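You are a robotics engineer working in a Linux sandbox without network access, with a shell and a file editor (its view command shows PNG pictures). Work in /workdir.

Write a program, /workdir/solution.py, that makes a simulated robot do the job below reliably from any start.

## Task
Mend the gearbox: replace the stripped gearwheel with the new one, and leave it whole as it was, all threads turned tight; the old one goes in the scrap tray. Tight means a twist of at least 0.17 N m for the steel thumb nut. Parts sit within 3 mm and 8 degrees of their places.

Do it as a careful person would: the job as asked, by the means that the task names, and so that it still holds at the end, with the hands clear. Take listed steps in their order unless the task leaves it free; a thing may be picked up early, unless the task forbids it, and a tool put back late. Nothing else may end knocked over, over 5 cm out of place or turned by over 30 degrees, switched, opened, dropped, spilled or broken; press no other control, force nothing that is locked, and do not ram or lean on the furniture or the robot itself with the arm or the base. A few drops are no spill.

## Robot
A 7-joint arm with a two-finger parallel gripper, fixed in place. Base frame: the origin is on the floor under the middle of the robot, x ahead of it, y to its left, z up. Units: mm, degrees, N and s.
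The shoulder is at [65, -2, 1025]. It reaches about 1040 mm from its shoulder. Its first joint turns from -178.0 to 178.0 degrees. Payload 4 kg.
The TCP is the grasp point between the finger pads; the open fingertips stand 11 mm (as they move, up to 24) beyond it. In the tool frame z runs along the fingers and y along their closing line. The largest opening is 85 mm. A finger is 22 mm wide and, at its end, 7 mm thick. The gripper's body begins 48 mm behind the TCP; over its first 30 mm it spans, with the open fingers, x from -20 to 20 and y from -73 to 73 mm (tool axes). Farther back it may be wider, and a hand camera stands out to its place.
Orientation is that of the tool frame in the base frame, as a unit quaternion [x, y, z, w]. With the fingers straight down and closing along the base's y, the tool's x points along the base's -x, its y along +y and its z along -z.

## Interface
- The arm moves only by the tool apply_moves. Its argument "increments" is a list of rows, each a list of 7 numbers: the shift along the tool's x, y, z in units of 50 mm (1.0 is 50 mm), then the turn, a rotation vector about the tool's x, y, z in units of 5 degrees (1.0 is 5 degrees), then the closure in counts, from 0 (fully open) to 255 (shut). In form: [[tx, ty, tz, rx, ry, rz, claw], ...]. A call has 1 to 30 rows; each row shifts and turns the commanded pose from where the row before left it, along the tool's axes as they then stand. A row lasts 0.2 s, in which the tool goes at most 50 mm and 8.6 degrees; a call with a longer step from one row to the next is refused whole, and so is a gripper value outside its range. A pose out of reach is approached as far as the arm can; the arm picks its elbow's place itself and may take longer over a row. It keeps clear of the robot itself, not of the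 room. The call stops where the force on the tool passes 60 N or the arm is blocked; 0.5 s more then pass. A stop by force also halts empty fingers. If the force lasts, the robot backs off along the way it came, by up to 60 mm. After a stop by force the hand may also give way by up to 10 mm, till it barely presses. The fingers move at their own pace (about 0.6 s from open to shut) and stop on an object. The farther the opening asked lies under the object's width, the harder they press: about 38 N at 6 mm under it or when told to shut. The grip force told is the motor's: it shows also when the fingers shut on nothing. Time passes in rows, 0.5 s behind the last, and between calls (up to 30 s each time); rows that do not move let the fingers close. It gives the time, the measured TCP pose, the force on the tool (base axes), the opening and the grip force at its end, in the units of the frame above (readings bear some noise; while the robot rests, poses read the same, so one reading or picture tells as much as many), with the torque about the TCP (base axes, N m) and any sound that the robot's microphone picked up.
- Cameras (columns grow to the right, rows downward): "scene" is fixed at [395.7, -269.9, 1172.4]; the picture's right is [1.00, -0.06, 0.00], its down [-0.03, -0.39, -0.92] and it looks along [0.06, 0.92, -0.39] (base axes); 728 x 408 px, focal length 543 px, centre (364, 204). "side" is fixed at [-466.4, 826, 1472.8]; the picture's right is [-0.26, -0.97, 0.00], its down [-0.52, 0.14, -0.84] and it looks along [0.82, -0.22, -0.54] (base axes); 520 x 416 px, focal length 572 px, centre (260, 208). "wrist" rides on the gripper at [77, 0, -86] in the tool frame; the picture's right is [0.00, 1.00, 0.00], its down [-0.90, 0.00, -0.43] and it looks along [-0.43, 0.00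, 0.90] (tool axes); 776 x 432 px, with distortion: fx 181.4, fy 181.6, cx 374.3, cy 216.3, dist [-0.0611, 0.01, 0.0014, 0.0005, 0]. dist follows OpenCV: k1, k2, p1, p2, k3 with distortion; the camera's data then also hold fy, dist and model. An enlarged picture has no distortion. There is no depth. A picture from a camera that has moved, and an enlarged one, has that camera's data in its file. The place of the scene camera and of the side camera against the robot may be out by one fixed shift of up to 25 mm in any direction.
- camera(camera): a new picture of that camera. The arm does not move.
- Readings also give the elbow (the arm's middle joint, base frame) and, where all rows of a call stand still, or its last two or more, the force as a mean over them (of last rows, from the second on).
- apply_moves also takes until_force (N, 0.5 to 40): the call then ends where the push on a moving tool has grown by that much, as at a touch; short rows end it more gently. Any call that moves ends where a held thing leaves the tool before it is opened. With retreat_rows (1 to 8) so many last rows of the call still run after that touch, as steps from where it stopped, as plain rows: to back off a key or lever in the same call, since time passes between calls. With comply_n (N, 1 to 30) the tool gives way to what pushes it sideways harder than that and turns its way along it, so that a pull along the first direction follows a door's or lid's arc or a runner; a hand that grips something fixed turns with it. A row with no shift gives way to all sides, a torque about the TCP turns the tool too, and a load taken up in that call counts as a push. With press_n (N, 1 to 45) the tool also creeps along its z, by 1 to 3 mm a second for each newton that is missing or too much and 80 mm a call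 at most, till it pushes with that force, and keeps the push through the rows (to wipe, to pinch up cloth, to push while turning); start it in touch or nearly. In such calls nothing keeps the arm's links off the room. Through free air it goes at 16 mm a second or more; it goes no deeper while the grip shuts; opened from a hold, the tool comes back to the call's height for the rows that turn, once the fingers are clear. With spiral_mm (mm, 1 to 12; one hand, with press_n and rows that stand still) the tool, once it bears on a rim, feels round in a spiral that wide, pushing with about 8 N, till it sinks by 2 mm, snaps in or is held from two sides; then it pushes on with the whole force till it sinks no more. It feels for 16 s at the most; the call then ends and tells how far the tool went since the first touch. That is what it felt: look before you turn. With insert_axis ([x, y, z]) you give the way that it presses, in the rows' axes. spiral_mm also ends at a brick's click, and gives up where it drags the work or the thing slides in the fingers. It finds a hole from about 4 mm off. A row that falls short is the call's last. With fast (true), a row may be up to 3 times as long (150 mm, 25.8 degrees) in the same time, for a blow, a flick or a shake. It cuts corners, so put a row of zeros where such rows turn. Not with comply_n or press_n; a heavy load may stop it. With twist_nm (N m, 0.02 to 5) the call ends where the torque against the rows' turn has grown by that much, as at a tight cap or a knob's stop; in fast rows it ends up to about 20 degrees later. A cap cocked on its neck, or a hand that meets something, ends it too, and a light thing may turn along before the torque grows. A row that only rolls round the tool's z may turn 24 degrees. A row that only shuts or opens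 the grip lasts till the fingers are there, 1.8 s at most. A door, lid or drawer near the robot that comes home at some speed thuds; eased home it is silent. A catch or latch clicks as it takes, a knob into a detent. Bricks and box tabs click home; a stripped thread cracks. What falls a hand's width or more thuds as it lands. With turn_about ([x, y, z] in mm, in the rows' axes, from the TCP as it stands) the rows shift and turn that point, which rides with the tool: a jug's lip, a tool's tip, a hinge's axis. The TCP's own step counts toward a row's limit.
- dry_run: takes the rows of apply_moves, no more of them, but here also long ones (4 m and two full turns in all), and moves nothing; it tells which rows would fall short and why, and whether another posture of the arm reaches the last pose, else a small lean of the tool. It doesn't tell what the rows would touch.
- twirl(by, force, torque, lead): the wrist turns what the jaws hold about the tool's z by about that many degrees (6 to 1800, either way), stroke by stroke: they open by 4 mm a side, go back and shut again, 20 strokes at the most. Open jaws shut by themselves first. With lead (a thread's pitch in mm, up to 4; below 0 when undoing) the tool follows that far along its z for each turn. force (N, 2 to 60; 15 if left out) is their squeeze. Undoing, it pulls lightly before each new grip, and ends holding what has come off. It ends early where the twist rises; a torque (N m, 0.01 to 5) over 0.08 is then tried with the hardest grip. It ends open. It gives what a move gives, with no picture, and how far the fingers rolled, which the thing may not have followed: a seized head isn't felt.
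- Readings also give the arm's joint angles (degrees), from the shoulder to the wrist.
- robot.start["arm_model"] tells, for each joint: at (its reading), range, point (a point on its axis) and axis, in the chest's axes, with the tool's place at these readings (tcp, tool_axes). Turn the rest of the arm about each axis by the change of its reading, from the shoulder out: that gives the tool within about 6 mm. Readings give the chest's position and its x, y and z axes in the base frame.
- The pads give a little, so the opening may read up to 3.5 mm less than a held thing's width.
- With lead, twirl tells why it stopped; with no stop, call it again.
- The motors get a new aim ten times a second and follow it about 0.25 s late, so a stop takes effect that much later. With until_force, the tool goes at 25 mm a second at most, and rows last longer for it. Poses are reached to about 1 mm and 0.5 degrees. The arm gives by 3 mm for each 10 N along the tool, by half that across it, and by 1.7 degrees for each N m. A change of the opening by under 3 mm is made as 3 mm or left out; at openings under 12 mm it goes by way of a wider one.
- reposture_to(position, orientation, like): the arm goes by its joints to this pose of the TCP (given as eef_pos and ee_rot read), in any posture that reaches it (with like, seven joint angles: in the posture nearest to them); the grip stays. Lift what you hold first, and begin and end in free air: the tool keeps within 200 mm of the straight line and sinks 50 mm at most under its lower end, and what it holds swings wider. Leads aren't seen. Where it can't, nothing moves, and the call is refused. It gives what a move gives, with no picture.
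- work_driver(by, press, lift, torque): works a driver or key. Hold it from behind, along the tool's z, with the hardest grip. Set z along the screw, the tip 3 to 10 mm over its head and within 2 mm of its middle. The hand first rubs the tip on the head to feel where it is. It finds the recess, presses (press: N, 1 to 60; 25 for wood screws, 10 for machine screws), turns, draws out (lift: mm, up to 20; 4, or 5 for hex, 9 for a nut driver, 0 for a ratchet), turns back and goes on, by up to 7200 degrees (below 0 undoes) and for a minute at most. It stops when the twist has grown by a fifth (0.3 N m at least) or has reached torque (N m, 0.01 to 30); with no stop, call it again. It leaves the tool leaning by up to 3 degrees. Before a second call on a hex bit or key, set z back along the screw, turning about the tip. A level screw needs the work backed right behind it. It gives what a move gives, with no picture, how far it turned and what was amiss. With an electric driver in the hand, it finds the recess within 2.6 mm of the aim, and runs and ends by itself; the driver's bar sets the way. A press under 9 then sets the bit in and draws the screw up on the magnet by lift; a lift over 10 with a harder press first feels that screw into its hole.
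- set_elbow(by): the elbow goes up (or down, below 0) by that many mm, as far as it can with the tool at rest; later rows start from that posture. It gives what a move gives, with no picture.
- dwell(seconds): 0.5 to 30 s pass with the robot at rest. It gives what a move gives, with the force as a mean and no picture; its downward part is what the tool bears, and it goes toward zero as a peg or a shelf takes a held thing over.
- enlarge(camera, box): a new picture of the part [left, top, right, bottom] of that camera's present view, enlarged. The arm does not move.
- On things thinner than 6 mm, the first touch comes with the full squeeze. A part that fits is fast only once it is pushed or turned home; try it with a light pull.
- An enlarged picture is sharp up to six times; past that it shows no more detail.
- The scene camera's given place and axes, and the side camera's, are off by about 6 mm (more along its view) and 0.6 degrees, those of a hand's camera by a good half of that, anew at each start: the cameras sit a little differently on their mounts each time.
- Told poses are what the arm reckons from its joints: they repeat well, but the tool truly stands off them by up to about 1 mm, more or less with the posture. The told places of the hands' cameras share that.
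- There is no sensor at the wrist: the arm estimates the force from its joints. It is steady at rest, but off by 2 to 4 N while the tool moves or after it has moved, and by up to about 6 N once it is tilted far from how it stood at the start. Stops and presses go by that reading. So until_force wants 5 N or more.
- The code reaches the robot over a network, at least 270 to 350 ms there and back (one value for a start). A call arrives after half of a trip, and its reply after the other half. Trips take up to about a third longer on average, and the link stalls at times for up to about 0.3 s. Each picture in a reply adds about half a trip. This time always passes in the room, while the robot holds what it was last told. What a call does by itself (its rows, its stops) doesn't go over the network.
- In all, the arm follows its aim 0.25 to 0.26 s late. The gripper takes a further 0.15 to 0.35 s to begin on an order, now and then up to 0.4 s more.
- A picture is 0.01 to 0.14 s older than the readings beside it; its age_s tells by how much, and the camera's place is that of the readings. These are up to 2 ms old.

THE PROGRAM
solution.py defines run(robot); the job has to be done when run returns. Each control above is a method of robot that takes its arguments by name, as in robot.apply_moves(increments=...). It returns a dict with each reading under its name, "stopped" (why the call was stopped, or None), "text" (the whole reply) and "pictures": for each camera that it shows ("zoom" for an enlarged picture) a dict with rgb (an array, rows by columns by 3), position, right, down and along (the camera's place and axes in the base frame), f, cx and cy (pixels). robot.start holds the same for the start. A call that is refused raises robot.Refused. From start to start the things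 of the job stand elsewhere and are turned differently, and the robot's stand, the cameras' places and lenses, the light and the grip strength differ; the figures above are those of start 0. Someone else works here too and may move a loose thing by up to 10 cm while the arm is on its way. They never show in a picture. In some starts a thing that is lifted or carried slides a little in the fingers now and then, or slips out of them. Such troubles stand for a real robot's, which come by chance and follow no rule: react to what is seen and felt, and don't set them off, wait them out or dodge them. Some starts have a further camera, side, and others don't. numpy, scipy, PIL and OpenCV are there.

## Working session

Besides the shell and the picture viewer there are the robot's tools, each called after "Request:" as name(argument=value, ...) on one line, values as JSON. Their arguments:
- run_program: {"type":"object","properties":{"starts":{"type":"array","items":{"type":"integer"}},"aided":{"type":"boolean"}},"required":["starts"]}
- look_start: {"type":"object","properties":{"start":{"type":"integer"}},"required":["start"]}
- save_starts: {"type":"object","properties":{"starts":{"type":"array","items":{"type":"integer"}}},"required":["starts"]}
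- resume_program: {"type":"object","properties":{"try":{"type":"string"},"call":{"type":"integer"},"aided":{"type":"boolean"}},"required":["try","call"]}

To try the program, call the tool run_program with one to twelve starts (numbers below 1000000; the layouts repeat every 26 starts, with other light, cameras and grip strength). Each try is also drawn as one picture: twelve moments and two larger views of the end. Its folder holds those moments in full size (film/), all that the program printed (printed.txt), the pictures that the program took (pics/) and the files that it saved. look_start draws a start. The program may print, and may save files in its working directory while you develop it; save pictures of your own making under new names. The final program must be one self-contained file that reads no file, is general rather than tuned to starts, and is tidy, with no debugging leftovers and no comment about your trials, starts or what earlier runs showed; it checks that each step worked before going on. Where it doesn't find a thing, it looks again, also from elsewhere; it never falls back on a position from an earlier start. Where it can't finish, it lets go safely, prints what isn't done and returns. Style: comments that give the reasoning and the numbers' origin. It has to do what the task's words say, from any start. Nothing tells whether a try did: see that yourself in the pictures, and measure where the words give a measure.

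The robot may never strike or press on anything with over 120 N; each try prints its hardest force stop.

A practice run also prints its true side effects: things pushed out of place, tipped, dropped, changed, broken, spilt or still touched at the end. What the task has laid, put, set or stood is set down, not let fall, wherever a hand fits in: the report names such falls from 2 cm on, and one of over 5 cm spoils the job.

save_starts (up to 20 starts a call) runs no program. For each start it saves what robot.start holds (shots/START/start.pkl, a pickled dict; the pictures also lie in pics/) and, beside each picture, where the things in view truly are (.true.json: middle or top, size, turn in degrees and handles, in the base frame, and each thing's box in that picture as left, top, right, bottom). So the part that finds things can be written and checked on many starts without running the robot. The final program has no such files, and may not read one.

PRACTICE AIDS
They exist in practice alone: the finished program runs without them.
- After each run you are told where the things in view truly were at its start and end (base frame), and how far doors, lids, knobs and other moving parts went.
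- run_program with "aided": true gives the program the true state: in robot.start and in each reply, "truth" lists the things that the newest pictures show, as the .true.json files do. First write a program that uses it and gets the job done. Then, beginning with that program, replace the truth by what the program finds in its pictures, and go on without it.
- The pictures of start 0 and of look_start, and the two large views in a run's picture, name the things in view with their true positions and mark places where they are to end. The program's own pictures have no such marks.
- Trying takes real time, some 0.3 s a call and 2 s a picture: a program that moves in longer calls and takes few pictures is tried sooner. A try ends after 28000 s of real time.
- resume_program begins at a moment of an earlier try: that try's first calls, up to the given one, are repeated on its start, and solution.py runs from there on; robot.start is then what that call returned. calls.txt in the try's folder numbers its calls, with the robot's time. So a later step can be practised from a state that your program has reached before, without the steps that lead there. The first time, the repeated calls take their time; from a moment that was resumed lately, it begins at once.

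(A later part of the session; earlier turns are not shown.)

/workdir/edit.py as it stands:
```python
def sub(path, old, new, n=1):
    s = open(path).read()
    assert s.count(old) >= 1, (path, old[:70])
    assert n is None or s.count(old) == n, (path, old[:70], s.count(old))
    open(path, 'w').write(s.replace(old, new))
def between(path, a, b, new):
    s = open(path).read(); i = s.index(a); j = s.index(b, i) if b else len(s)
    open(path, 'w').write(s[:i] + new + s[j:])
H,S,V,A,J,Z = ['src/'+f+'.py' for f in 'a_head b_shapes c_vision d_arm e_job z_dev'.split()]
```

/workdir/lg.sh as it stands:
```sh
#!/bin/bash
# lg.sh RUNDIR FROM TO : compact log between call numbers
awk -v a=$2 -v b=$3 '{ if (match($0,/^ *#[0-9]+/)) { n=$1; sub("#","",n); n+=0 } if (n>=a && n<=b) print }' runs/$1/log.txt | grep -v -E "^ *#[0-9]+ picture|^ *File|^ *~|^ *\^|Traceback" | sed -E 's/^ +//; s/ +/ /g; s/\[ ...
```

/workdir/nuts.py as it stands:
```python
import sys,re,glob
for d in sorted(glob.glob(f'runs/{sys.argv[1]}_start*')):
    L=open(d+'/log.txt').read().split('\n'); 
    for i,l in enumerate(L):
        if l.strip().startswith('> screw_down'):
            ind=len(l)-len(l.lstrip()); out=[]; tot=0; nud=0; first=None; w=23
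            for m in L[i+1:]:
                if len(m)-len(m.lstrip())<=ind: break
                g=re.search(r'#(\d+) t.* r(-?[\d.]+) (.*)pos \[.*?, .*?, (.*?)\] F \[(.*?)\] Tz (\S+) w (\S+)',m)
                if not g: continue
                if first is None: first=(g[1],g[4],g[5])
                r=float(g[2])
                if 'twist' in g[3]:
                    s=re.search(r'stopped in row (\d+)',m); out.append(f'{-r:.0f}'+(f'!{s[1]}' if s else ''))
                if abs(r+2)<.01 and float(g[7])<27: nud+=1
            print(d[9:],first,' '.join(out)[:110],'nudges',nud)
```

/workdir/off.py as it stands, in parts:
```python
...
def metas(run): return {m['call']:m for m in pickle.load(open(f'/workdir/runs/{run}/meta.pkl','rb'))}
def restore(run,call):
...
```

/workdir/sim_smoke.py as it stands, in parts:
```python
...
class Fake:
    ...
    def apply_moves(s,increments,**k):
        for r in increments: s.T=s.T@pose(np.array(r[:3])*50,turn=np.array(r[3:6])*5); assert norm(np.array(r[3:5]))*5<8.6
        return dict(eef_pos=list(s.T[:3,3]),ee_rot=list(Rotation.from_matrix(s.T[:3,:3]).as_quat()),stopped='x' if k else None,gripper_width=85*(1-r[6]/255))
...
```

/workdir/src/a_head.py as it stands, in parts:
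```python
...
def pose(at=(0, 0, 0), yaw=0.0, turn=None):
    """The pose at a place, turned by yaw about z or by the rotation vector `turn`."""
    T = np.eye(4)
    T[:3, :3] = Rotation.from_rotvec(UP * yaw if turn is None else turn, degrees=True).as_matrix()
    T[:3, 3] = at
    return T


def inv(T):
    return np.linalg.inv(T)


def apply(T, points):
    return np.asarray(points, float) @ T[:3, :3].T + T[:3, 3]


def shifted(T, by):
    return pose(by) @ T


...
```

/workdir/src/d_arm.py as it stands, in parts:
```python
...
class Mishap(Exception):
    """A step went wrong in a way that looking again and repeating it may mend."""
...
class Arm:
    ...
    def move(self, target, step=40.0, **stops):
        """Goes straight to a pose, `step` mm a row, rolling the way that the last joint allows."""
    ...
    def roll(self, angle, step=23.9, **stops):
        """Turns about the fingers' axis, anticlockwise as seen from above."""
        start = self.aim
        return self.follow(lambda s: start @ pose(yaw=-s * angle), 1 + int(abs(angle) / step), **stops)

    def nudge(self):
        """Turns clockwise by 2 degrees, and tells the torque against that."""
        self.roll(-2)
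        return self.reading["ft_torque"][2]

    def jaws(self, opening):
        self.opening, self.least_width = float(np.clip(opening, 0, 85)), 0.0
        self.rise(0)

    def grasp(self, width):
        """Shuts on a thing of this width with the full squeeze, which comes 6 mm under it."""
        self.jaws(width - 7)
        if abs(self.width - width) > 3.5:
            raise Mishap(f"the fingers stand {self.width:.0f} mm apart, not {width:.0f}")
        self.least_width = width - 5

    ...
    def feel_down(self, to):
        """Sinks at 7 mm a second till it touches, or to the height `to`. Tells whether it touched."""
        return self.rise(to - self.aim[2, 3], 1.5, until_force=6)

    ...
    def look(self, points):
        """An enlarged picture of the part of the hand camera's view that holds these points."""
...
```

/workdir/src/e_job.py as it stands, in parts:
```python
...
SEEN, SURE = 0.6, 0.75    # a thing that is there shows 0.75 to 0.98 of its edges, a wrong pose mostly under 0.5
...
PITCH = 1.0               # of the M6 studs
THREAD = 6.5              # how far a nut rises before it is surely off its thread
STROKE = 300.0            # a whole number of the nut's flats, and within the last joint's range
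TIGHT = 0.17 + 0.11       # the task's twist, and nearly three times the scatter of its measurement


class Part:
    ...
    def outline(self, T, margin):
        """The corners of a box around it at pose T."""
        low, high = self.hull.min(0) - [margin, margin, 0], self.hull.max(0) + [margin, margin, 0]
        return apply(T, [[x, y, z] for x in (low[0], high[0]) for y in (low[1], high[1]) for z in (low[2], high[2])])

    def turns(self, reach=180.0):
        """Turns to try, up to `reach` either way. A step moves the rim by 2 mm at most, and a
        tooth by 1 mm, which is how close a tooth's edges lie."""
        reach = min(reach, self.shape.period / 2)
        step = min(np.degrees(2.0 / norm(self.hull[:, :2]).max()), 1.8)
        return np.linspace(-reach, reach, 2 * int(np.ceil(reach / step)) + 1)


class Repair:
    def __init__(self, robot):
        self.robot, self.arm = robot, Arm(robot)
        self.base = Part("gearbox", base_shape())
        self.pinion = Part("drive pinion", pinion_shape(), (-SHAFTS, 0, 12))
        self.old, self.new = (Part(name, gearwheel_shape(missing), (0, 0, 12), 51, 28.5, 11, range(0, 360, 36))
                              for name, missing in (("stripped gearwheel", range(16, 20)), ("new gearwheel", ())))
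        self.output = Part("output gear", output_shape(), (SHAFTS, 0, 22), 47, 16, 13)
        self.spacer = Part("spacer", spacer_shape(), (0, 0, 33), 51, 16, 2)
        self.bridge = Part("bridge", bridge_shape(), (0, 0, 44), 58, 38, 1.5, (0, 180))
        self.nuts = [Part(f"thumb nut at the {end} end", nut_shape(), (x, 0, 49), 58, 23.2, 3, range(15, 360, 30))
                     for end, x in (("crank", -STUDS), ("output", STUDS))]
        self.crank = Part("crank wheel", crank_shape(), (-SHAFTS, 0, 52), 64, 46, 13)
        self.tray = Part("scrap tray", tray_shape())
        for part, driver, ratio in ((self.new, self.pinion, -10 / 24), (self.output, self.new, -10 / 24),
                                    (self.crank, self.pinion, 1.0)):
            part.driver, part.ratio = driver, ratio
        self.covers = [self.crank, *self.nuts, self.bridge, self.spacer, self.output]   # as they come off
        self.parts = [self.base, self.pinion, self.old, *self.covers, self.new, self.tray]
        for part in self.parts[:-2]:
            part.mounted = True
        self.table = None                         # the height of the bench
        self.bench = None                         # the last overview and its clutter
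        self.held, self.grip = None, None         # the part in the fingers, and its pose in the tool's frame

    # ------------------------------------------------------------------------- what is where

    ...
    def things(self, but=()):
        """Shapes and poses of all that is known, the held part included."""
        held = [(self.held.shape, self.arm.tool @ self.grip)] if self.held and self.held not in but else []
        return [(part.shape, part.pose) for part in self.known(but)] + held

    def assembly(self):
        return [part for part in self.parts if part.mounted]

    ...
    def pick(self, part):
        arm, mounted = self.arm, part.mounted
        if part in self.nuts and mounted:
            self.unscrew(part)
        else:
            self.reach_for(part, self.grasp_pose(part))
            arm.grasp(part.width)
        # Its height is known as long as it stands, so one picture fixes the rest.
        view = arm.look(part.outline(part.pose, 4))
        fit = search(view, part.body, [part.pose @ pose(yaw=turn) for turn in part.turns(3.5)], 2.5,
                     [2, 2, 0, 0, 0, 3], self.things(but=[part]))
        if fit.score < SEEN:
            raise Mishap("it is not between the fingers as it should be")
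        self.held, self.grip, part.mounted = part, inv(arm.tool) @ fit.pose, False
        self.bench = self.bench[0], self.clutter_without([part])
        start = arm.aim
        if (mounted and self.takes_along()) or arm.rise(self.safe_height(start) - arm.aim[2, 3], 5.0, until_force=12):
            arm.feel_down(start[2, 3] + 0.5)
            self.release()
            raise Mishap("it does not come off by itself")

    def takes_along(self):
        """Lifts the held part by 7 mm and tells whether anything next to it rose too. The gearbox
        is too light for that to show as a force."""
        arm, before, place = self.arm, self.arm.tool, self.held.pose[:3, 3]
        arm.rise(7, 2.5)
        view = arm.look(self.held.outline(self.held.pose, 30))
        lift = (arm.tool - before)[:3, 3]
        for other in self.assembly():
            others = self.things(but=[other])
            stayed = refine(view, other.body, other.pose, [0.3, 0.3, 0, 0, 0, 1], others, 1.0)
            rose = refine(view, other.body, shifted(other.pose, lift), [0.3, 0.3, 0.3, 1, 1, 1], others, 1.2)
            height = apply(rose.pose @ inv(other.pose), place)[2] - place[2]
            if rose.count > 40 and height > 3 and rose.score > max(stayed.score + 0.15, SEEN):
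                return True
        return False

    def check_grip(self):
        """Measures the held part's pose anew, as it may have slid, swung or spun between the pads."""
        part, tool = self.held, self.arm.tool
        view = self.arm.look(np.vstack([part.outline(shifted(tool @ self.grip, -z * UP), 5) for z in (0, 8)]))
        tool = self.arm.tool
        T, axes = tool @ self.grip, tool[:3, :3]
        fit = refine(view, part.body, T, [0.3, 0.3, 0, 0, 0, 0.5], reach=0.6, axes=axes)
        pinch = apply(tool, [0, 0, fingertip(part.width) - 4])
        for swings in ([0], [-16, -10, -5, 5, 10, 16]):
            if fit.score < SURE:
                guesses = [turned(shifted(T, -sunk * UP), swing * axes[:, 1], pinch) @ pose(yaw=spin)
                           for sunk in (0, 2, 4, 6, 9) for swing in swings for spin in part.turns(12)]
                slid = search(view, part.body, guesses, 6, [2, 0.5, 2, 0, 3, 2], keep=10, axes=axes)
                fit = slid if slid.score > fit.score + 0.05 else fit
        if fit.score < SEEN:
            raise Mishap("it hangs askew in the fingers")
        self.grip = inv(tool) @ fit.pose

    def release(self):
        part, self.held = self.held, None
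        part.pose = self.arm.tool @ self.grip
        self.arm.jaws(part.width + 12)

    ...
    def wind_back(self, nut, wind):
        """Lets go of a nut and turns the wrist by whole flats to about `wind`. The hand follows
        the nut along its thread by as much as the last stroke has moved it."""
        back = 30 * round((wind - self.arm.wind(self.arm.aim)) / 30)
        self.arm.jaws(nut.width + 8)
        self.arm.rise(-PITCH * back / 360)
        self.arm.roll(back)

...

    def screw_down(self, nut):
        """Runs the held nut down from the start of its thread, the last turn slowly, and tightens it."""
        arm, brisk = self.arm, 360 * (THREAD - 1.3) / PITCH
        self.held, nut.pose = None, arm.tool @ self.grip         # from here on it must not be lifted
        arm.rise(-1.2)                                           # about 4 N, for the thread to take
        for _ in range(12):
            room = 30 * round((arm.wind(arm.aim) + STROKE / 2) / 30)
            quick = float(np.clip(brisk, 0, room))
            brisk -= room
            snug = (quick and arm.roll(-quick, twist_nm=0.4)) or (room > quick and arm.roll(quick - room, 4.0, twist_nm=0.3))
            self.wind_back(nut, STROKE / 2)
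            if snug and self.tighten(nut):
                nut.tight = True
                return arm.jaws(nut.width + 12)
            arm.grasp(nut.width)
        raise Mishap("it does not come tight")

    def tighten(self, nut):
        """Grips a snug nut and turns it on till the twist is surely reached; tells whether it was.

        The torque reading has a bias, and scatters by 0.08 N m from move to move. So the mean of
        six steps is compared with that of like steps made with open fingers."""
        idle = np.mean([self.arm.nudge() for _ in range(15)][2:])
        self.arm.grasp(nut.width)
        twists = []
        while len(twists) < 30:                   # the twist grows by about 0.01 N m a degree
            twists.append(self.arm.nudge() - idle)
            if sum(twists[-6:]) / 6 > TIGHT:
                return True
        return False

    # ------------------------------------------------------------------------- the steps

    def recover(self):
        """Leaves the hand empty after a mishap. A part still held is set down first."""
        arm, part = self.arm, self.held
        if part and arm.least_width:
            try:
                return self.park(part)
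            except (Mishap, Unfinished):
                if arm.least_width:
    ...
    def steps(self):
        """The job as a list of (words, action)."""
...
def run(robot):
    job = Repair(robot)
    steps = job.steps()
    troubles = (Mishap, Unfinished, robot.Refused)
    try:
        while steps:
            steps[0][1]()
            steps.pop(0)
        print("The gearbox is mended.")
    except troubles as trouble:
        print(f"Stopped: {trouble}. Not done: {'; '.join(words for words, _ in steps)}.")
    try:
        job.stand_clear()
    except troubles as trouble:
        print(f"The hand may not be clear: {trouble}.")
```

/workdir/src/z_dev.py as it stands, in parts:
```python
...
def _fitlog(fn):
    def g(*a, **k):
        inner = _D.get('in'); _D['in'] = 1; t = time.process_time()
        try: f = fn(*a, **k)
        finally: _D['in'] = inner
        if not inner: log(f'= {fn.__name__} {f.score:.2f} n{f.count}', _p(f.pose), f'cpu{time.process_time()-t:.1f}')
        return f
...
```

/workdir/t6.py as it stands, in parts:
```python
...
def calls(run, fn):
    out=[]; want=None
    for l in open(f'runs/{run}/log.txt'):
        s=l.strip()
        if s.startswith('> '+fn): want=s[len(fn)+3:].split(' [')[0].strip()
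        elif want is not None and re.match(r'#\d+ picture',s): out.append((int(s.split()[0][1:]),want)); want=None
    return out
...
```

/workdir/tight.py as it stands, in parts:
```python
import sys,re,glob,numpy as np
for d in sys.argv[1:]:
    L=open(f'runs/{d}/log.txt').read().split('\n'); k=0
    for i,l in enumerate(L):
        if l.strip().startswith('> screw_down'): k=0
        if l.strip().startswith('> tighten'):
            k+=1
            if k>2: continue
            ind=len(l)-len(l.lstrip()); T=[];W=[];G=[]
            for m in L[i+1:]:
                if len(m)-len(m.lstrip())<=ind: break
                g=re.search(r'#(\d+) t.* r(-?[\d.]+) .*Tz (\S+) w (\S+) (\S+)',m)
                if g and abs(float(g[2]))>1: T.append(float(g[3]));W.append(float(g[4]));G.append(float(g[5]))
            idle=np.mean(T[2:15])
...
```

```bash
cd /workdir && python3 tight.py 016_start1 016_start2 016_start4 016_start7 016_start10 016_start11 016_start12 016_start13 016_start14 016_start19 016_start6 | cut -c1-260; grep -h PROBE runs/016*/log.txt; python3 nuts.py 016 | cut -c1-250
```

```text
start1 1 grip27 idle-0.11+-0.04 25 28 37 23 10 17 25 14 33 22 17 12 6 5 6 23 21 35 28 27 37 | w 23.1 23.7 24.0 23.7 23.1 23.7
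start1 1 grip27 idle-0.12+-0.05 22 39 26 13 21 20 5 11 10 11 16 14 4 14 23 25 29 26 26 32 26 29 13 21 24 16 12 12 12 7 | w 23.1 23.7 24.0 23.7 23.1 23.7 24.0 23.7
start1 2 grip28 idle-0.14+-0.04 25 23 22 40 21 18 12 10 11 7 -3 10 14 21 22 31 21 19 18 8 25 14 18 2 15 11 15 19 19 20 | w 23.7 24.0 23.7 23.1 23.7 24.0 23.7 23.1
start2 1 grip23 idle-0.01+-0.08 12 9 4 15 29 20 22 19 27 17 27 -13 -7 5 13 7 -5 -11 8 9 13 13 23 26 11 23 -3 24 -5 10 | w 23.2 23.2 23.6 23.9 23.6 23.2 23.6 23.9
start2 2 grip31 idle-0.01+-0.07 24 28 13 15 -2 24 9 5 21 -2 -6 18 19 17 13 6 7 8 13 20 -4 3 14 10 1 -5 14 37 15 28 | w 23.6 23.9 23.6 23.2 23.6 23.9 23.6 23.2
start2 1 grip31 idle-0.08+-0.06 32 20 6 12 10 15 3 -8 1 30 27 31 20 39 28 | w 23.9 23.6 23.2 23.6
start2 1 grip30 idle-0.02+-0.05 13 5 36 16 18 -2 11 -1 -16 9 -0 14 21 28 16 26 28 15 15 9 -1 13 16 -14 -4 23 16 23 18 8 | w 23.6 23.9 23.6 23.2 23.6 23.9 23.6 23.2
start2 2 grip27 idle-0.03+-0.10 19 31 23 25 24 24 13 -6 -3 8 7 7 21 34 13 25 20 9 20 22 9 21 8 12 15 7 9 23 31 22 | w 23.6 23.9 23.6 23.2 23.6 23.9 23.6 23.2
start4 1 grip32 idle-0.05+-0.05 32 28 30 28 32 26 | w 23.2 23.6
start4 1 grip32 idle-0.01+-0.06 20 29 32 33 23 15 11 12 12 7 8 1 -7 -6 -6 11 9 25 24 3 19 14 13 17 6 5 6 6 7 4 | w 23.6 23.6 23.9 23.2 23.2 23.6 23.9 23.2
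start4 2 grip33 idle-0.05+-0.06 28 26 28 20 21 17 10 4 22 20 22 27 24 39 33 12 21 19 4 -1 6 13 10 16 15 17 31 29 33 27 | w 23.6 23.9 23.6 23.2 23.6 23.9 23.6 23.2
start4 1 grip33 idle-0.03+-0.06 21 17 15 24 19 11 17 19 10 10 1 16 21 30 22 32 32 32 23 | w 23.6 23.9 23.6 23.2 23.6
start7 1 grip24 idle0.10+-0.05 21 21 14 13 20 19 13 7 0 15 1 -1 2 7 9 19 20 5 29 25 27 13 12 -4 1 1 12 6 11 13 | w 23.5 23.5 24.1 23.2 23.2 24.1 24.1 23.2
start7 2 grip26 idle0.11+-0.03 26 24 14 10 7 10 13 -0 4 3 2 2 2 19 26 27 21 28 29 28 10 3 19 12 16 -3 -4 4 16 22 | w 23.5 24.1 23.5 23.2 23.5 24.1 23.5 23.2
start10 1 grip36 idle-0.05+-0.05 25 35 39 23 28 33 | w 23.0 23.0
start10 1 grip36 idle-0.01+-0.06 24 27 34 26 30 37 | w 23.8 23.8
start11 1 grip40 idle0.09+-0.08 27 26 20 27 24 51 | w 23.2 23.6
start11 1 grip40 idle0.11+-0.07 28 29 26 28 17 32 43 | w 23.2 23.6
start12 1 grip35 idle-0.08+-0.06 21 36 22 23 21 23 24 17 7 11 10 -4 -4 12 5 21 24 25 34 32 13 30 12 17 26 11 5 17 5 -1 | w 23.1 23.7 23.9 23.7 23.1 23.7 23.9 23.7
start12 2 grip35 idle-0.14+-0.04 39 42 34 29 35 | w 23.1 23.7
start12 1 grip35 idle-0.14+-0.04 40 31 33 37 32 | w 23.1 23.7
start13 1 grip45 idle0.05+-0.06 -10 -2 12 -3 5 9 18 10 9 -0 -6 6 15 5 -8 2 -6 -7 -4 -3 1 13 -4 -6 -6 5 3 -4 6 -0 | w 23.2 23.2 23.2 23.2 23.2 23.2 23.2 23.2
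start13 2 grip44 idle0.04+-0.08 16 21 27 33 38 39 | w 23.2 23.2
start13 1 grip45 idle0.08+-0.07 -14 -26 -31 -17 -11 -1 -6 -2 1 -9 -8 4 8 -3 2 -10 -4 -3 -9 -10 -5 -10 -9 -4 0 -8 -5 -14 -20 -13 | w 23.2 23.2 23.2 23.2 23.2 23.2 23.2 23.2
start13 2 grip44 idle-0.03+-0.06 29 40 42 20 21 32 | w 23.2 23.2
start14 1 grip35 idle-0.01+-0.04 32 30 19 30 24 24 24 19 14 17 13 15 13 13 19 28 35 35 36 29 | w 23.5 23.9 23.5 23.1 23.5
start14 1 grip35 idle-0.06+-0.03 27 33 29 30 25 23 17 21 16 14 24 18 9 6 -3 -1 9 12 23 25 30 24 32 27 18 21 15 6 3 2 | w 23.1 23.5 23.9 23.5 23.1 23.5 23.9 23.5
start14 2 grip36 idle-0.02+-0.04 23 19 11 11 13 8 22 11 15 9 -1 3 4 10 15 18 23 34 27 24 17 30 26 16 21 5 5 4 2 6 | w 23.1 23.5 23.9 23.5 23.1 23.5 23.9 23.5
start19 1 grip45 idle0.12+-0.10 -19 -13 5 -2 -6 -4 -8 -2 -15 -28 -10 2 -7 2 7 -5 -17 -15 -6 -8 -6 4 -14 22 -10 5 -6 2 11 4 | w 23.2 23.2 23.2 23.2 23.2 23.2 23.2 23.2
start19 2 grip45 idle0.07+-0.07 20 20 50 40 40 | w 23.2 23.6
start19 1 grip45 idle0.10+-0.13 15 26 29 40 33 41 | w 23.2 23.6
start6 1 grip30 idle0.02+-0.07 5 -2 13 6 0 6 -12 -2 -9 13 -1 16 3 3 3 9 10 -2 6 -4 8 -7 3 8 -4 4 -2 2 17 5 | w 23.2 23.2 23.2 23.2 23.2 23.2 23.2 23.2
start6 2 grip29 idle0.01+-0.07 31 22 26 39 39 35 | w 23.2 23.5
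start6 1 grip29 idle0.04+-0.05 33 34 21 26 38 19 | w 23.5 24.1
PROBE 0.28/0.1 0.15/0.1 0.08/-0.1 0.25/-0.2 0.11/-0.1 0.29/-0.0
PROBE 0.24/0.0 0.19/-0.0 0.16/-0.1 0.22/-0.1 0.17/-0.2 0.19/-0.2
PROBE 0.30/0.0 0.21/-0.1 0.25/-0.0 0.29/-0.1 0.13/-0.1 0.28/-0.1
PROBE 0.38/-0.1 0.30/-0.2 0.21/-0.2 0.37/-0.2 0.16/-0.1 0.12/-0.1
PROBE 0.33/0.1 0.13/0.0 0.01/-0.1 0.17/-0.1 0.07/-0.2 0.10/-0.4
PROBE 0.19/-0.0 0.12/-0.0 0.16/-0.0 0.24/-0.1 0.04/-0.1 0.22/-0.2
PROBE 0.20/0.0 0.15/0.0 0.03/-0.1 0.22/-0.1 0.01/-0.2 0.09/-0.1
PROBE 0.29/0.1 0.13/0.0 0.15/-0.4 0.27/0.1 0.07/-0.3 0.22/0.1
start1 ('335', '821.7', '-1.7, 1.1, 2.1') -270 -300 -300 -300 -300 -300 -102 -119 -79 -118!26 nudges 0
start1 ('432', '821.4', '-0.4, 0.1, 2.9') -60 -300 -300 -300 -300 -300 -300 -12 -118 -118 -51 -118!3 -119!4 -119 -91 -118!3 nudges 0
start10 ('344', '820.9', '-1.6, -0.7, 3.4') -270 -300 -300 -300 -300 -300 -102 -119 -79 -118!25 nudges 0
start10 ('426', '822.2', '-1.2, -0.8, 4.0') -30 -300 -300 -300 -300 -300 -300 -42 -119 -119 -20 -118!13 nudges 0
start11 ('331', '821.5', '0.9, -0.3, 2.4') -240 -300 -300 -300 -300 -300 -132 -117 -51 -118 -118!5 nudges 0
start11 ('425', '821.8', '-0.2, 0.0, 1.0') -30 -300 -300 -300 -300 -300 -300 -42 -119 -119 -20 -118!12 nudges 0
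start12 ('335', '820.9', '0.5, -0.1, 4.0') -240 -300 -300 -300 -300 -300 -132 -117 -51 -118 -118!5 -119!3 nudges 0
start12 ('468', '821.8', '-2.3, -1.0, 3.2') -30 -300 -300 -300 -300 -300 -300 -42 -119 -119 -20 -118!11 nudges 0
start13 ('383', '820.9', '-1.1, 0.0, 5.5') -270 -300 -300 -300 -300 -300 -102 -119 -79 -118!3 -119!8 nudges 0
start13 ('516', '822.3', '-0.6, -1.6, 3.4') -60 -300 -300 -300 -300 -300 -300 -12 -118 -118!8 -119!24 nudges 0
start14 ('330', '820.7', '0.3, -0.1, 3.5') -240 -300 -300 -300 -300 -300 -132 -117 -51 -118 -118!5 nudges 0
start14 ('427', '821.2', '0.4, -0.2, 3.4') -60 -300 -300 -300 -300 -300 -300 -12 -118 -118 -51 -118!3 -119!4 -119!3 -118!25 nudges 0
start19 ('344', '820.7', '-1.3, 0.1, 2.0') -240 -300!5 -210 -300 -300 -300 -222 -78 -118 -118 -63 -118!17 nudges 0
start19 ('477', '821.0', '-1.7, 0.1, 3.1') -60 -300 -300 -300 -300 -300 -300 -12 -118 -118 -51 -118!3 nudges 0
start2 ('331', '820.0', '1.7, 0.7, 2.5') -240 -300 -300 -300 -300 -300 -132 -117 -51 -118!30 -119!23 -119!17 -119 -91!4 -119 -91 nudges 0
start2 ('725', '820.5', '0.3, 1.4, 2.1') -270 -300 -300 -300 -300 -300 -102 -119 -79 -118 -118!6 nudges 0
start2 ('817', '820.3', '-0.5, -3.1, 0.7') -60 -300 -300 -300 -300 -300 -300 -12 -118 -118 -51 -118!13 -119!9 -119!2 -119!2 nudges 0
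start4 ('331', '821.6', '-2.5, -0.2, 2.1') -240 -300 -300 -300 -300 -300 -132 -117 -51 -118 -118!4 nudges 0
start4 ('414', '821.7', '-0.2, -0.1, 2.0') -30 -300 -300 -300 -300 -300 -300 -42 -119 -119 -20 -118!13 -119!3 -119 -91 -118!3 nudges 0
start4 ('730', '822.6', '-0.6, 0.9, 2.3') -60 -300 -300 -300 -300 -300 -300 -12 -118 -118 -51 -118 -118!6 nudges 0
start6 ('334', '822.1', '0.9, 0.7, 2.4') -240 -300 -300 -300 -300 -300 -132 -117!14 -119 -91!19 nudges 0
start6 ('462', '823.0', '0.8, -1.4, 2.9') -30 -300 -300 -300 -300 -300 -300 -42 -119 -119 -20 -118!12 nudges 0
start7 ('332', '821.7', '-0.8, -0.5, 2.8') -270 -300 -300 -300 -300 -300 -102 -119 -79 -118!26 -119!18 -119 -91 -118!6 -119 -91 nudges 0
```

```bash
cd /workdir && ls runs/016_start2; cat runs/016_start2/printed.txt | tail -5; ls runs/016_start2/*.txt runs/016_start2/*.json 2>/dev/null; ls runs/016_start2 | grep -v jpg
```

```text
calls.txt
film
film.png
log.txt
meta.pkl
pics
printed.txt
solution.py
v0002.jpg
v0004.jpg
v0011.jpg
v0014.jpg
v0016.jpg
v0018.jpg
v0020.jpg
v0022.jpg
v0024.jpg
v0026.jpg
v0028.jpg
v0030.jpg
v0032.jpg
v0034.jpg
v0036.jpg
v0038.jpg
v0039.jpg
v0043.jpg
v0045.jpg
v0053.jpg
v0055.jpg
v0057.jpg
v0058.jpg
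v0098.jpg
v0100.jpg
v0108.jpg
v0110.jpg
v0112.jpg
v0113.jpg
v0154.jpg
v0156.jpg
v0164.jpg
v0166.jpg
v0168.jpg
v0169.jpg
v0173.jpg
v0175.jpg
v0183.jpg
v0185.jpg
v0187.jpg
v0188.jpg
v0192.jpg
v0194.jpg
v0202.jpg
v0204.jpg
v0206.jpg
v0207.jpg
v0211.jpg
v0213.jpg
v0221.jpg
v0223.jpg
v0224.jpg
v0228.jpg
v0230.jpg
v0233.jpg
v0240.jpg
v0242.jpg
v0244.jpg
v0248.jpg
v0251.jpg
v0252.jpg
v0253.jpg
v0261.jpg
v0262.jpg
v0264.jpg
v0268.jpg
v0271.jpg
v0272.jpg
v0273.jpg
v0280.jpg
v0281.jpg
v0283.jpg
v0287.jpg
v0290.jpg
v0291.jpg
v0298.jpg
v0299.jpg
v0301.jpg
v0305.jpg
v0308.jpg
v0309.jpg
v0316.jpg
v0317.jpg
v0319.jpg
v0323.jpg
v0326.jpg
v0327.jpg
v0583.jpg
v0584.jpg
v0625.jpg
v0629.jpg
v0630.jpg
v0670.jpg
v0674.jpg
v0675.jpg
v0715.jpg
v0717.jpg
v0720.jpg
v0721.jpg
v0802.jpg
v0803.jpg
v0805.jpg
v0809.jpg
v0812.jpg
v0813.jpg
v1068.jpg
v1069.jpg
v1109.jpg
v1111.jpg
v1114.jpg
v1115.jpg
v1116.jpg
v1117.jpg
v1125.jpg
v1127.jpg
v1129.jpg
v1131.jpg
v1133.jpg
v1135.jpg
v1137.jpg
thumb nut at the output end: it is not between the fingers as it should be; trying again
thumb nut at the output end: it is not between the fingers as it should be; trying again
thumb nut at the crank end: it does not come tight; trying again
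thumb nut at the crank end: the gearbox is not where it was; trying again
Stopped: the thumb nut at the crank end was not found. Not done: fit the thumb nut at the crank end; fit the crank wheel; see that the stripped gearwheel is still in the tray; probe.
runs/016_start2/calls.txt
runs/016_start2/log.txt
runs/016_start2/printed.txt
calls.txt
film
film.png
log.txt
meta.pkl
pics
printed.txt
solution.py
```

```bash
cd /workdir && cat exph.py | head -40; echo ------; tail -45 runs/015_start6/solution.py | cut -c1-220; echo -----; cat t7.py; ./lg.sh 016_start13 184 215 200
```

```text
B = np.array([529.0,472.3,0]); U=np.array([1,-1,0])/2**.5; V=np.array([1,1,0])/2**.5
G=lambda u,v,z: B+u*U+v*V+[0,0,z]
def tr(r,n): log('   TRUE',[(t['name'][:8],t['centre'],t['yaw'],t['tilt']) for t in r['truth'] if n in t['name'] and 'centre' in t])
def setdown(a,P,ztcp,w,yaw=None):
    a.goto([P[0],P[1],a.p[2]],yaw,dyaw=8.5); a.z(ztcp+4); a.z(ztcp-5,step=1.5,until_force=6); a.goto(w=w); a.z(860)
------
import numpy as np
def run(robot):
    rng = np.random.default_rng(0)
    C = lambda w: 255*(1-w/85)
    def mv(dz=0, rz=0, n=1, w=9, dx=0, dy=0, **k):
        return robot.apply_moves(increments=[[dx/50/n,dy/50/n,-dz/50/n,0,0,rz/5/n,C(w)]]*n, **k)
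    def gear():
        T = robot.enlarge(camera='wrist', box=[330,250,420,340])['truth']
        return int([t['foot_top_z'][0] for t in T if 'stripped' in t['name']][0] - 752)
    def rock(axis, a):
        rows = []
        for s in (1, -1, -1, 1):
            r = [0]*6+[C(9)]; r[3+axis] = s*a/5/2; rows += [r, r, [0]*6+[C(9)]]
        return robot.apply_moves(increments=rows, turn_about=[0,0,21])
    mv(w=28); mv(-1.5, w=28, dx=-1)
    for w in (9, 13.5):
        o = []
        for i in range(8):
            dx, dy = rng.uniform(-1, 1), rng.uniform(-.6, .6)
            mv(3, w=28, dx=dx, dy=dy); a = mv(-3, w=28); b = mv(w=w); mv(5, w=w)
            o.append(f"({dx:.1f},{dy:.1f},F{b['contact_force'][2]-a['contact_force'][2]:.1f}):{gear()}")
            mv(-4.5, w=w); mv(w=28); mv(-.5, w=28, dx=-dx, dy=-dy)
        print('grasp', w, *o)
    for name in ('downup', 'rocky', 'rockx', 'regrasp'):
        o = []
        for i in range(4):
            mv(); mv(-2.5); mv(7.5, n=2); g = gear()
            if name == 'downup': mv(-5); mv(5)
            if name == 'rocky': rock(1, 3)
            if name == 'rockx': rock(0, 3)
            if name == 'regrasp': mv(-4.5); mv(w=24); mv(); mv(4.5)
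            o.append(f'{g}>{gear()}')
            mv(-4.5); mv(w=28); mv(-.5, w=28)
        print(name, *o)
-----
exec(open('/workdir/t6.py').read().split("_s,_r=")[0])
def one(run):
    M=metas(run); o=[]
    for c,_ in calls(run,'takes_along'):
        j,v,m=restore(run,c); b=M[max(k for k in M if k<c)]; lift=(m['tool']-b['tool'])[:3,3]; place=j.held.pose[:3,3]; best=(-9,'')
        for other in j.assembly():
            others=j.things(but=[other])
            st=refine(v,other.body,other.pose,[.3,.3,0,0,0,1],others,1.0); ro=refine(v,other.body,shifted(other.pose,lift),[1,1,1,1,1,1],others,1.5)
            h=apply(ro.pose@inv(other.pose),place)[2]-place[2]
            if ro.count>40 and h>3: best=max(best,(ro.score-max(st.score,.45),f'{other.name[:5]} {st.score:.2f}/{ro.score:.2f}'))
        z=lambda T:{(t['name'],round(t['centre'][0]/15)):t['centre'][2] for t in T or [] if 'centre' in t}
        o.append(f"{j.held.name[:3]} {lift[2]:.1f} {best[0]:.2f}"+(f' [{c} {best[1]}]' if best[0]>0 else ''))
    return run[4:]+': '+' | '.join(o)
from multiprocessing import Pool
for r in Pool(2).map(one,sys.argv[1:]): print(r)
#184 t466.1 n11 d[ 52.86 -80. -160.07] r90.0 pos [436.2, 240.2, 1000.5] F [0.3, 0.4, 2.7] Tz -0.01 w 50.4 0.0 j7 -1.7 
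> shift spacer park on_bench 
> find spacer 
#186 t470.4 n11 d[ 88.36 76.68 160.16] r-90.1 pos [528.8, 330.1, 840.2] F [0.4, 2.1, 1.9] Tz 0.05 w 50.4 0.1 j7 71.8 
> sight_gearbox 
= search 0.88 n1738 t0.0 box[-0.08 0.18 0.24] y0.0 
= refine 0.88 n1739 t0.0 box[-0.08 0.18 0.26] y0.0 
< sight_gearbox 0.6675033209164621
> sight_on_shaft spacer 
= search 0.99 n100 t0.0 box[-0.07 0.03 32.88] y-0.0 
= refine 0.99 n100 t0.0 box[-0.14 0.03 33. ] y-0.0 
< sight_on_shaft True
> pick spacer 
> grasp_pose spacer 
< grasp_pose t180.0 box[-0.14 0.03 59. ] y180.0
#189 t473.7 n1 d[ 0.38 0.41 -0.23] r-0.1 pos [528.7, 331.2, 840.2] F [0.1, 2.4, 1.1] Tz 0.02 w 28.3 0.0 j7 72.2 
#190 t476.4 n9 d[-0. 0.08 40.95] r0.1 uf10 pos [528.8, 331.1, 798.4] F [-0.2, 1.3, 1.6] Tz 0.16 w 28.3 0.0 j7 70.8 
#191 t477.8 n1 d[0. 0. 0.] r0.0 pos [528.9, 331.1, 798.9] F [-0.2, 1.2, 1.8] Tz 0.17 w 16.1 28.2 j7 70.8 
= search 0.97 n70 t0.0 box[-0.08 0.11 33. ] y-0.0 
> takes_along 
#193 t480.5 n3 d[ 0.01 0. -7. ] r0.0 pos [528.7, 330.8, 805.5] F [0.2, -2.0, 1.8] Tz 0.06 w 16.1 28.3 j7 71.0 
TRUE shaft spacer (529.0, 331.0, 784.0) -45.0 0 [779.0, 790.0]
TRUE output gear (559.0, 301.0, 782.0) -45.0 3 [764.0, 799.0]
TRUE stripped gearwheel (530.0, 333.0, 769.0) -45.0 2 [757.0, 780.0]
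= refine 0.70 n122 t0.3 box[-0.29 -0.12 -0.06] y0.0 
= refine 0.19 n129 t0.1 box[-0.5 0.02 6.32] y0.0 
= refine 1.00 n140 t0.0 box[-42.76 0.2 11.95] y-0.0 
= refine 0.33 n162 t0.1 box[-43.18 -0.47 18.33] y-0.0 
= refine 0.37 n222 t0.1 box[ 0.01 -0.19 12.01] y0.0 
= refine 0.91 n175 t0.2 box[-0.43 -0.09 18.36] y-0.0 
< takes_along True
#195 t482.9 n5 d[-0.01 -0. 6.35] r0.0 uf6 pos [528.8, 331.6, 799.0] F [0.4, 0.3, 2.1] Tz 0.13 w 16.1 29.0 j7 70.8 
> release 
#196 t484.3 n1 d[0. 0. 0.] r0.0 pos [528.7, 331.6, 799.0] F [0.2, 0.8, 2.1] Tz 0.13 w 28.1 0.0 j7 70.8 
!! Mishap it does not come off by itself
> recover 
#197 t485.9 n1 d[ 0. 0. -0.] r0.0 pos [528.7, 331.6, 799.0] F [0.3, 0.8, 2.0] Tz 0.12 w 40.0 0.1 j7 70.8 
> find spacer 
#198 t487.4 n3 d[ 0.04 0.06 -41.18] r-0.0 pos [528.5, 331.5, 840.7] F [1.4, 1.6, 2.4] Tz -0.14 w 40.0 0.0 j7 72.5 
#199 t488.4 n1 d[0.17 0.41 0.1 ] r0.2 pos [528.1, 331.9, 839.8] F [1.8, 0.9, 2.6] Tz 0.03 w 40.0 0.0 j7 72.0 
> sight_gearbox 
TRUE stripped gearwheel (530.0, 333.0, 762.0) -45.0 0 [752.0, 773.0]
= search 0.84 n1658 t0.0 box[ 0.31 -0.14 0.03] y0.0 
= refine 0.84 n1662 t0.0 box[ 0.31 -0.14 0.05] y0.0 
< sight_gearbox 0.766125762961685
> sight_on_shaft spacer 
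= search 0.99 n100 t0.0 box[-0.12 0.13 32.34] y-0.0 
= refine 0.99 n100 t0.0 box[-0.49 0.16 33. ] y-0.0 
< sight_on_shaft True
> pick spacer 
> grasp_pose spacer 
< grasp_pose t180.0 box[-0.49 0.16 59. ] y180.0
#202 t491.7 n1 d[-0.59 -0.24 -0.22] r-0.1 pos [528.1, 331.9, 839.7] F [1.8, 0.9, 2.5] Tz 0.03 w 28.1 0.0 j7 72.0 
#203 t494.3 n9 d[-0.3 0.02 40.79] r-0.1 uf10 pos [528.8, 331.1, 799.1] F [1.4, 0.2, 2.1] Tz 0.13 w 28.1 0.0 j7 70.7 
#204 t496.4 n1 d[ 0. -0. 0.] r0.0 pos [528.8, 331.0, 799.6] F [1.1, -0.1, 3.0] Tz 0.12 w 16.1 45.6 j7 71.1 
= search 0.94 n70 t0.0 box[-1.07 0.28 33. ] y0.0 
> takes_along 
#206 t498.4 n3 d[ 0.01 0. -7. ] r0.0 pos [528.6, 330.8, 806.0] F [1.5, -0.6, 1.0] Tz 0.16 w 16.1 46.0 j7 71.0 
TRUE shaft spacer (529.0, 331.0, 785.0) -45.0 0 [779.0, 790.0]
TRUE output gear (559.0, 301.0, 783.0) -45.0 3 [765.0, 800.0]
TRUE stripped gearwheel (530.0, 333.0, 769.0) -45.0 0 [758.0, 779.0]
= refine 0.69 n121 t0.1 box[-0.41 0.14 -0.06] y-0.0 
= refine 0.11 n129 t0.1 box[ 0.17 -0.12 6.64] y0.0 
= refine 1.00 n139 t0.0 box[-42.93 0.1 11.94] y0.0 
= refine 0.33 n167 t0.0 box[-42.14 0.05 18.64] y-0.0 
= refine 0.37 n211 t0.2 box[-0.72 -0.02 11.96] y-0.1 
= refine 0.89 n167 t0.1 box[-0.89 -0.04 18.59] y0.0 
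< takes_along True
#208 t500.8 n5 d[-0.01 -0.01 6.38] r0.0 uf6 pos [528.6, 331.0, 799.5] F [0.4, 1.6, 3.5] Tz 0.19 w 16.1 45.9 j7 70.8 
> release 
#209 t502.2 n1 d[-0. 0. -0.] r0.0 pos [528.5, 331.0, 799.5] F [0.3, 1.6, 3.5] Tz 0.19 w 27.6 0.1 j7 70.8 
!! Mishap it does not come off by itself
> recover 
#210 t503.7 n1 d[0. 0. 0.] r0.0 pos [528.5, 331.0, 799.5] F [0.3, 1.6, 3.5] Tz 0.18 w 39.6 0.0 j7 70.8 
> find spacer 
#211 t505.1 n3 d[ 0.09 0.04 -40.76] r-0.0 pos [528.5, 331.2, 840.9] F [-0.1, 0.7, 2.0] Tz 0.16 w 39.6 0.1 j7 72.5 
#212 t506.1 n1 d[0.69 0.15 0.15] r0.2 pos [528.3, 331.6, 840.6] F [0.4, 0.6, 2.1] Tz 0.06 w 39.6 0.1 j7 71.9 
> sight_gearbox 
TRUE output gear (559.0, 301.0, 778.0) -46.0 0 [762.0, 794.0]
= search 0.87 n1661 t0.0 box[-0.22 -0.07 -0.37] y-0.0 
= refine 0.87 n1663 t0.0 box[-0.22 -0.07 -0.35] y-0.0 
< sight_gearbox 0.4125746356256477
> sight_on_shaft spacer 
= search 0.99 n100 t0.0 box[-0.13 0.06 32.33] y0.0 
= refine 1.00 n100 t0.0 box[-0.51 0.07 33. ] y0.0 
< sight_on_shaft True
> pick spacer 
> grasp_pose spacer 
< grasp_pose t180.0 box[-0.51 0.07 59. ] y-180.0
#215 t509.5 n1 d[-0.46 0.02 0.41] r-0.1 pos [528.3, 331.6, 839.6] F [0.0, 0.3, 2.4] Tz 0.19 w 27.6 0.1 j7 71.9 
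```

```bash
cd /workdir && cat > solution.py <<'EOF'
import numpy as np
def run(robot):
    rng = np.random.default_rng(0)
    C = lambda w: 255*(1-w/85)
    def mv(dz=0, rz=0, n=1, w=9, dx=0, dy=0, **k):
        return robot.apply_moves(increments=[[dx/50/n,dy/50/n,-dz/50/n,0,0,rz/5/n,C(w)]]*n, **k)
    def gear():
        T = robot.enlarge(camera='wrist', box=[330,250,420,340])['truth']
        g = [t for t in T if 'stripped' in t['name']][0]; s = [t for t in T if 'spacer' in t['name']][0]
        return f"{int(g['foot_top_z'][0] - 752)}/{s['yaw'] - g['yaw']:.0f}"
    for name in ('base', 'gentle', 'rising', 'gentle_then_hard', 'high', 'base', 'roll', 'base'):
        o = []
        for i in range(2 if name == 'base' else 5):
            dx, dy = rng.uniform(-.5, .5), rng.uniform(-.4, .4); w = 9
            mv(3, w=28, dx=dx, dy=dy); a = mv(-3, w=28); up = 5
            if name == 'base': b = mv(); mv(5)
            if name == 'gentle': w = 14; b = mv(w=w); mv(5, w=w)
            if name == 'gentle_then_hard': b = mv(w=14); mv(2.5, w=14); mv(); mv(2.5)
            if name == 'rising': b = mv(5, n=8)
            if name == 'high': mv(3, w=28); b = mv(); mv(5); up = 8
            if name == 'roll': b = mv(); mv(1, rz=11); mv(4)
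            o.append(f"(g{b['gripper_force']:.0f} F{b['contact_force'][2]-a['contact_force'][2]:.1f}){gear()}")
            if name == 'roll': mv(rz=-11)
            mv(-4.5, w=w); mv(w=28); mv(4.5 - up, w=28, dx=-dx, dy=-dy)
        print(name, *o)
EOF
```

```text
(no output)
```

Request:
resume_program(try="016_start13", call=190, aided=true)

```text
start 13: the program ran to its end; ended at 785 s after 268 calls; force stops 0; side effects: none; picture: runs/017_start13/film.png
truly, at the start (base frame, mm): drive pinion middle [499.0, 361.0, 778.0], turned -45.0 degrees; gearwheel middle [719.0, 53.0, 750.0], turned 135.0 degrees; output gear middle [559.0, 301.0, 778.0], turned -45.0 degrees; gear bridge middle [529.0, 331.0, 790.0], turned -45.0 degrees; crank wheel middle [499.0, 361.0, 812.0], turned -45.0 degrees; steel thumb nut middle [462.0, 398.0, 796.0], turned -45.0 degrees; steel thumb nut middle [596.0, 264.0, 796.0], turned -45.0 degrees; stripped gearwheel middle [530.0, 332.0, 762.0], turned -45.0 degrees; scrap top [287.0, 498.0, 744.0], turned -29.0 degrees; scrap tray middle [287.0, 498.0, 754.0], turned -29.0 degrees; gearbox base middle [529.0, 331.0, 769.0], turned -45.0 degrees; roller cheek middle [125.0, 607.0, 750.0], turned -32.0 degrees
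truly, at the end (base frame, mm): drive pinion middle [498.0, 361.0, 778.0], turned -23.0 degrees; gearwheel middle [719.0, 53.0, 750.0], turned 135.0 degrees; shaft spacer middle [528.0, 331.0, 778.0], turned -54.0 degrees; output gear middle [558.0, 301.0, 778.0], turned -42.0 degrees; gear bridge middle [529.0, 187.0, 746.0], turned -45.0 degrees; crank wheel middle [423.0, 285.0, 760.0], turned -44.0 degrees; steel thumb nut middle [416.0, 431.0, 747.0], turned -15.0 degrees; steel thumb nut middle [637.0, 223.0, 747.0], turned 165.0 degrees; stripped gearwheel middle [531.0, 333.0, 762.0], turned -52.0 degrees; scrap top [287.0, 498.0, 744.0], turned -29.0 degrees; gearbox base middle [529.0, 331.0, 769.0], turned -45.0 degrees; gearbox leaflet middle [700.0, 539.0, 873.0], turned -55.0 degrees; scrap tray middle [287.0, 498.0, 754.0], turned -29.0 degrees
base (g28 F0.1)0/0 (g46 F-0.5)0/0
gentle (g18 F-0.3)0/0 (g17 F0.1)0/0 (g17 F0.4)0/-1 (g17 F-1.0)3/0 (g16 F0.1)0/0
rising (g30 F-0.3)0/-1 (g46 F-0.7)0/2 (g46 F-1.1)3/0 (g47 F-1.1)0/0 (g46 F-0.8)3/0
gentle_then_hard (g18 F-0.1)0/0 (g17 F0.1)0/0 (g17 F0.1)0/0 (g17 F0.2)0/0 (g17 F-0.4)0/1
high (g46 F-0.7)0/0 (g46 F0.6)0/0 (g46 F0.3)5/0 (g46 F-1.0)0/0 (g45 F-0.3)0/-2
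base (g46 F0.1)0/-1 (g45 F-0.2)0/0
roll (g46 F0.0)0/-2 (g46 F0.1)0/-2 (g46 F1.0)5/0 (g46 F-0.1)0/-9 (g45 F0.0)4/0
base (g46 F0.0)0/0 (g46 F0.1)0/-1
```

```bash
cd /workdir
cp -r src src_016
python3 - <<'EOF'
exec(open('edit.py').read())
sub(J, '''TIGHT = 0.17 + 0.11       # the task's twist, and nearly three times the scatter of its measurement
''', '''TIGHT = 0.17              # the twist that the task asks for
''')
between(J, '    def screw_down(self, nut):', '    # ------------------------------------------------------------------------- the steps', '''    def screw_down(self, nut):
        """Runs the held nut down from the start of its thread and tightens it.

        Once it is snug, the pads ride up from its flats (23.2 mm across) onto its corners (24 mm).
        Each corner passed shoves the gearbox by a millimetre, so the last turn is made in steps."""
        arm, ahead, flats = self.arm, 360 * THREAD / PITCH, self.arm.width
        self.held, nut.pose = None, arm.tool @ self.grip         # from here on it must not be lifted
        arm.rise(-1.2)                                           # about 4 N, for the thread to take
        while ahead > -720:
            wind = arm.wind(arm.aim)
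            snug = arm.roll(-min(wind + STROKE / 2, max(ahead - 270, 20)), twist_nm=0.4) or arm.width > flats + 0.25
            ahead -= wind - arm.wind(arm.aim)
            if snug or arm.wind(arm.aim) < 5 - STROKE / 2:
                self.wind_back(nut, STROKE / 2)
                nut.tight = snug and self.tighten(nut)
                if nut.tight:
                    return arm.jaws(nut.width + 12)
                arm.grasp(nut.width)
        raise Mishap("its thread has not taken")

    def tighten(self, nut):
        """Grips a nut that seems snug, turns it on, and tells whether it holds against that.

        The torque reading has a bias, and scatters by 0.08 N m from move to move. So the mean of
        six steps is compared with that of like steps made with open fingers. It has to pass TIGHT
        by three times its own scatter, unless the pads slip, as they do from 0.2 to 0.45 N m on."""
        arm = self.arm
        idle = np.mean([arm.nudge() for _ in range(15)][2:])
        arm.grasp(nut.width)
        torques, widths, twist = [], [], 0.0
        for _ in range(45):
            torques.append(arm.nudge() - idle)
            widths.append(arm.width)
            twist, slips = max(twist, sum(torques[-6:]) / 6), np.ptp(widths) > 0.55
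            if twist > (TIGHT if slips else TIGHT + 0.11):
                return True
        if slips:
            self.doubts.append(f"The fingers slip round the {nut.name} at about {twist:.2f} N m; it may not be tight.")
        return slips

''')
sub(J, '''        self.held, self.grip = None, None         # the part in the fingers, and its pose in the tool's frame
''', '''        self.held, self.grip = None, None         # the part in the fingers, and its pose in the tool's frame
        self.doubts = []                          # what has to be reported at the end
''')
sub(J, '''print("The gearbox is mended.")''', '''print("The gearbox is mended.", *job.doubts)''')
between(J, '    def takes_along(self):', '    def check_grip(self):', '''    def takes_along(self):
        """Lifts the held part by 7 mm and tells whether it sticks, or anything next to it rises too.
        The gearbox is too light for that to show as a force."""
        arm, before, place = self.arm, self.arm.tool, self.held.pose[:3, 3]
        arm.rise(7, 2.5)
        view = arm.look(self.held.outline(self.held.pose, 30))
        lift = (arm.tool - before)[:3, 3]

        def fit(other, shares, slack):
            guesses = [shifted(other.pose, share * lift) @ pose(yaw=turn) for share in shares for turn in other.turns(2.5)]
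            return search(view, other.body, guesses, 0, slack, self.things(but=[other]), keep=3)

        for other in self.assembly():
            stayed = fit(other, [0], [0.3, 0.3, 0, 0, 0, 1])
            if stayed.count > 40 and stayed.score < SURE:
                rose = fit(other, [0.5, 0.75, 1], np.ones(6))
                height = apply(rose.pose @ inv(other.pose), place)[2] - place[2]
                if rose.count > 40 and height > 2.5 and rose.score > max(stayed.score + 0.15, SEEN):
                    return True
        return lift[2] < 4.5                      # the arm gives that much only under the gearbox's weight

''')
sub(J, '''            arm.feel_down(start[2, 3] + 0.5)
            self.release()''', '''            arm.rise(start[2, 3] + 0.5 - arm.aim[2, 3], 1.5, until_force=24)     # the easing pull counts as a push
            self.release()''')
EOF
cat t6.py | head -20
cat > t7.py <<'EOF'
exec(open('/workdir/t6.py').read().split("_s,_r=")[0])
_search=search
def one(run):
    global search
    M=metas(run); o=[]
    for c,_ in calls(run,'takes_along'):
        j,v,m=restore(run,c); b=M[max(k for k in M if k<c)]; S=[]
        def search(*a,**k):
            f=_search(*a,**k); S.append(f'{f.score:.2f}' if a[4][2]==0 else f'/{f.score:.2f}'); return f
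        j.arm.tool=b['tool']
        def rise(*a): j.arm.tool=m['tool']
        j.arm.rise=rise; t=time.process_time(); r=j.takes_along()
        z=lambda T:{t['name']:t['centre'][2] for t in T or [] if 'centre' in t and t['name'] in('stripped gearwheel','gearbox base','drive pinion')}
        z0,z1=z(b['truth']),z(m['truth']); true=[f'{k[:5]}+{z1[k]-z0[k]:.0f}' for k in z0 if k in z1 and z1[k]-z0[k]>1 and k!=j.held.name]
        s=' '.join(S).replace(' /','/'); near=[x for x in s.split() if '/' in x and float(x[5:])>max(float(x[:4]),.45)]
        if r or true or near: o.append(f"{c} {j.held.name[:3]} {r} {true} {near} cpu{time.process_time()-t:.1f}")
    return run[4:]+': '+' | '.join(o)
from multiprocessing import Pool
for r in Pool(2).map(one,sys.argv[1:]): print(r)
EOF
time python3 t7.py $(ls runs | grep ^016)
```

```text
# replays sight_on_shaft / sight_loose / check_grip on recorded pictures
exec(open('/workdir/off.py').read())
import re
def calls(run, fn):
    out=[]; want=None
    for l in open(f'runs/{run}/log.txt'):
        s=l.strip()
        if s.startswith('> '+fn): want=s[len(fn)+3:].split(' [')[0].strip()
        elif want is not None and re.match(r'#\d+ picture',s): out.append((int(s.split()[0][1:]),want)); want=None
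    return out
_s,_r=search,refine; last=[None]
def search(*a,**k): last[0]=_s(*a,**k); return last[0]
def refine(*a,**k): last[0]=_r(*a,**k); return last[0]
def one(run):
    o=[]
    for c,name in calls(run,'sight_on_shaft'):
        j,v,m=restore(run,c); p=[p for p in j.parts if p.name==name][0]; t=time.time(); ok=j.sight_on_shaft(p); B=inv(j.base.pose@p.seat)@last[0].pose
        o.append(f"{name[:4]}{'' if ok else '!!'} {last[0].score:.2f} {B[0,3]:.1f},{B[1,3]:.1f},{B[2,3]:.0f} y{yaw_of(B):.0f} {time.time()-t:.0f}s")
    g=[]
    for c,_ in calls(run,'check_grip'):
start1: 176 bri False [] ['0.58/0.68'] cpu1.9 | 681 thu True ['drive+2'] ['0.60/0.95', '0.28/0.88', '0.55/0.86', '0.62/0.74'] cpu1.9
start10: 176 bri False [] ['0.59/0.69', '0.69/0.71'] cpu1.9 | 195 spa True ['strip+7'] ['0.38/0.89'] cpu0.6
start11: 157 thu False [] ['0.41/0.50'] cpu0.9 | 176 bri False [] ['0.61/0.62'] cpu1.6
start12: 176 bri False [] ['0.66/0.73'] cpu1.6
start13: 175 bri False [] ['0.64/0.65'] cpu1.6 | 194 spa True ['strip+7'] ['0.39/0.91'] cpu0.6 | 207 spa True ['strip+7'] ['0.39/0.80'] cpu0.6 | 220 spa True ['strip+7'] ['0.39/0.83'] cpu0.4 | 234 spa True ['strip+7'] ['0.36/0.87'] cpu0.4
start14: 100 thu False [] ['0.45/0.47'] cpu1.6
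start19: 
start2: 175 bri False [] ['0.65/0.68'] cpu1.6 | 1111 thu True ['drive+2', 'gearb+2'] ['0.73/0.86', '0.64/0.97', '0.44/0.77'] cpu1.7
start4: 176 bri False [] ['0.65/0.72'] cpu1.6 | 663 thu True [] ['0.72/0.76'] cpu0.9 | 722 thu False [] ['0.68/0.75', '0.73/0.80'] cpu1.1
start6: 
start7: 176 bri False [] ['0.59/0.62'] cpu1.6 | 672 thu True [] ['0.60/0.95', '0.72/0.86', '0.40/0.90'] cpu1.0
start8: 
real	0m41.877s
user	1m21.540s
sys	0m0.828s
```

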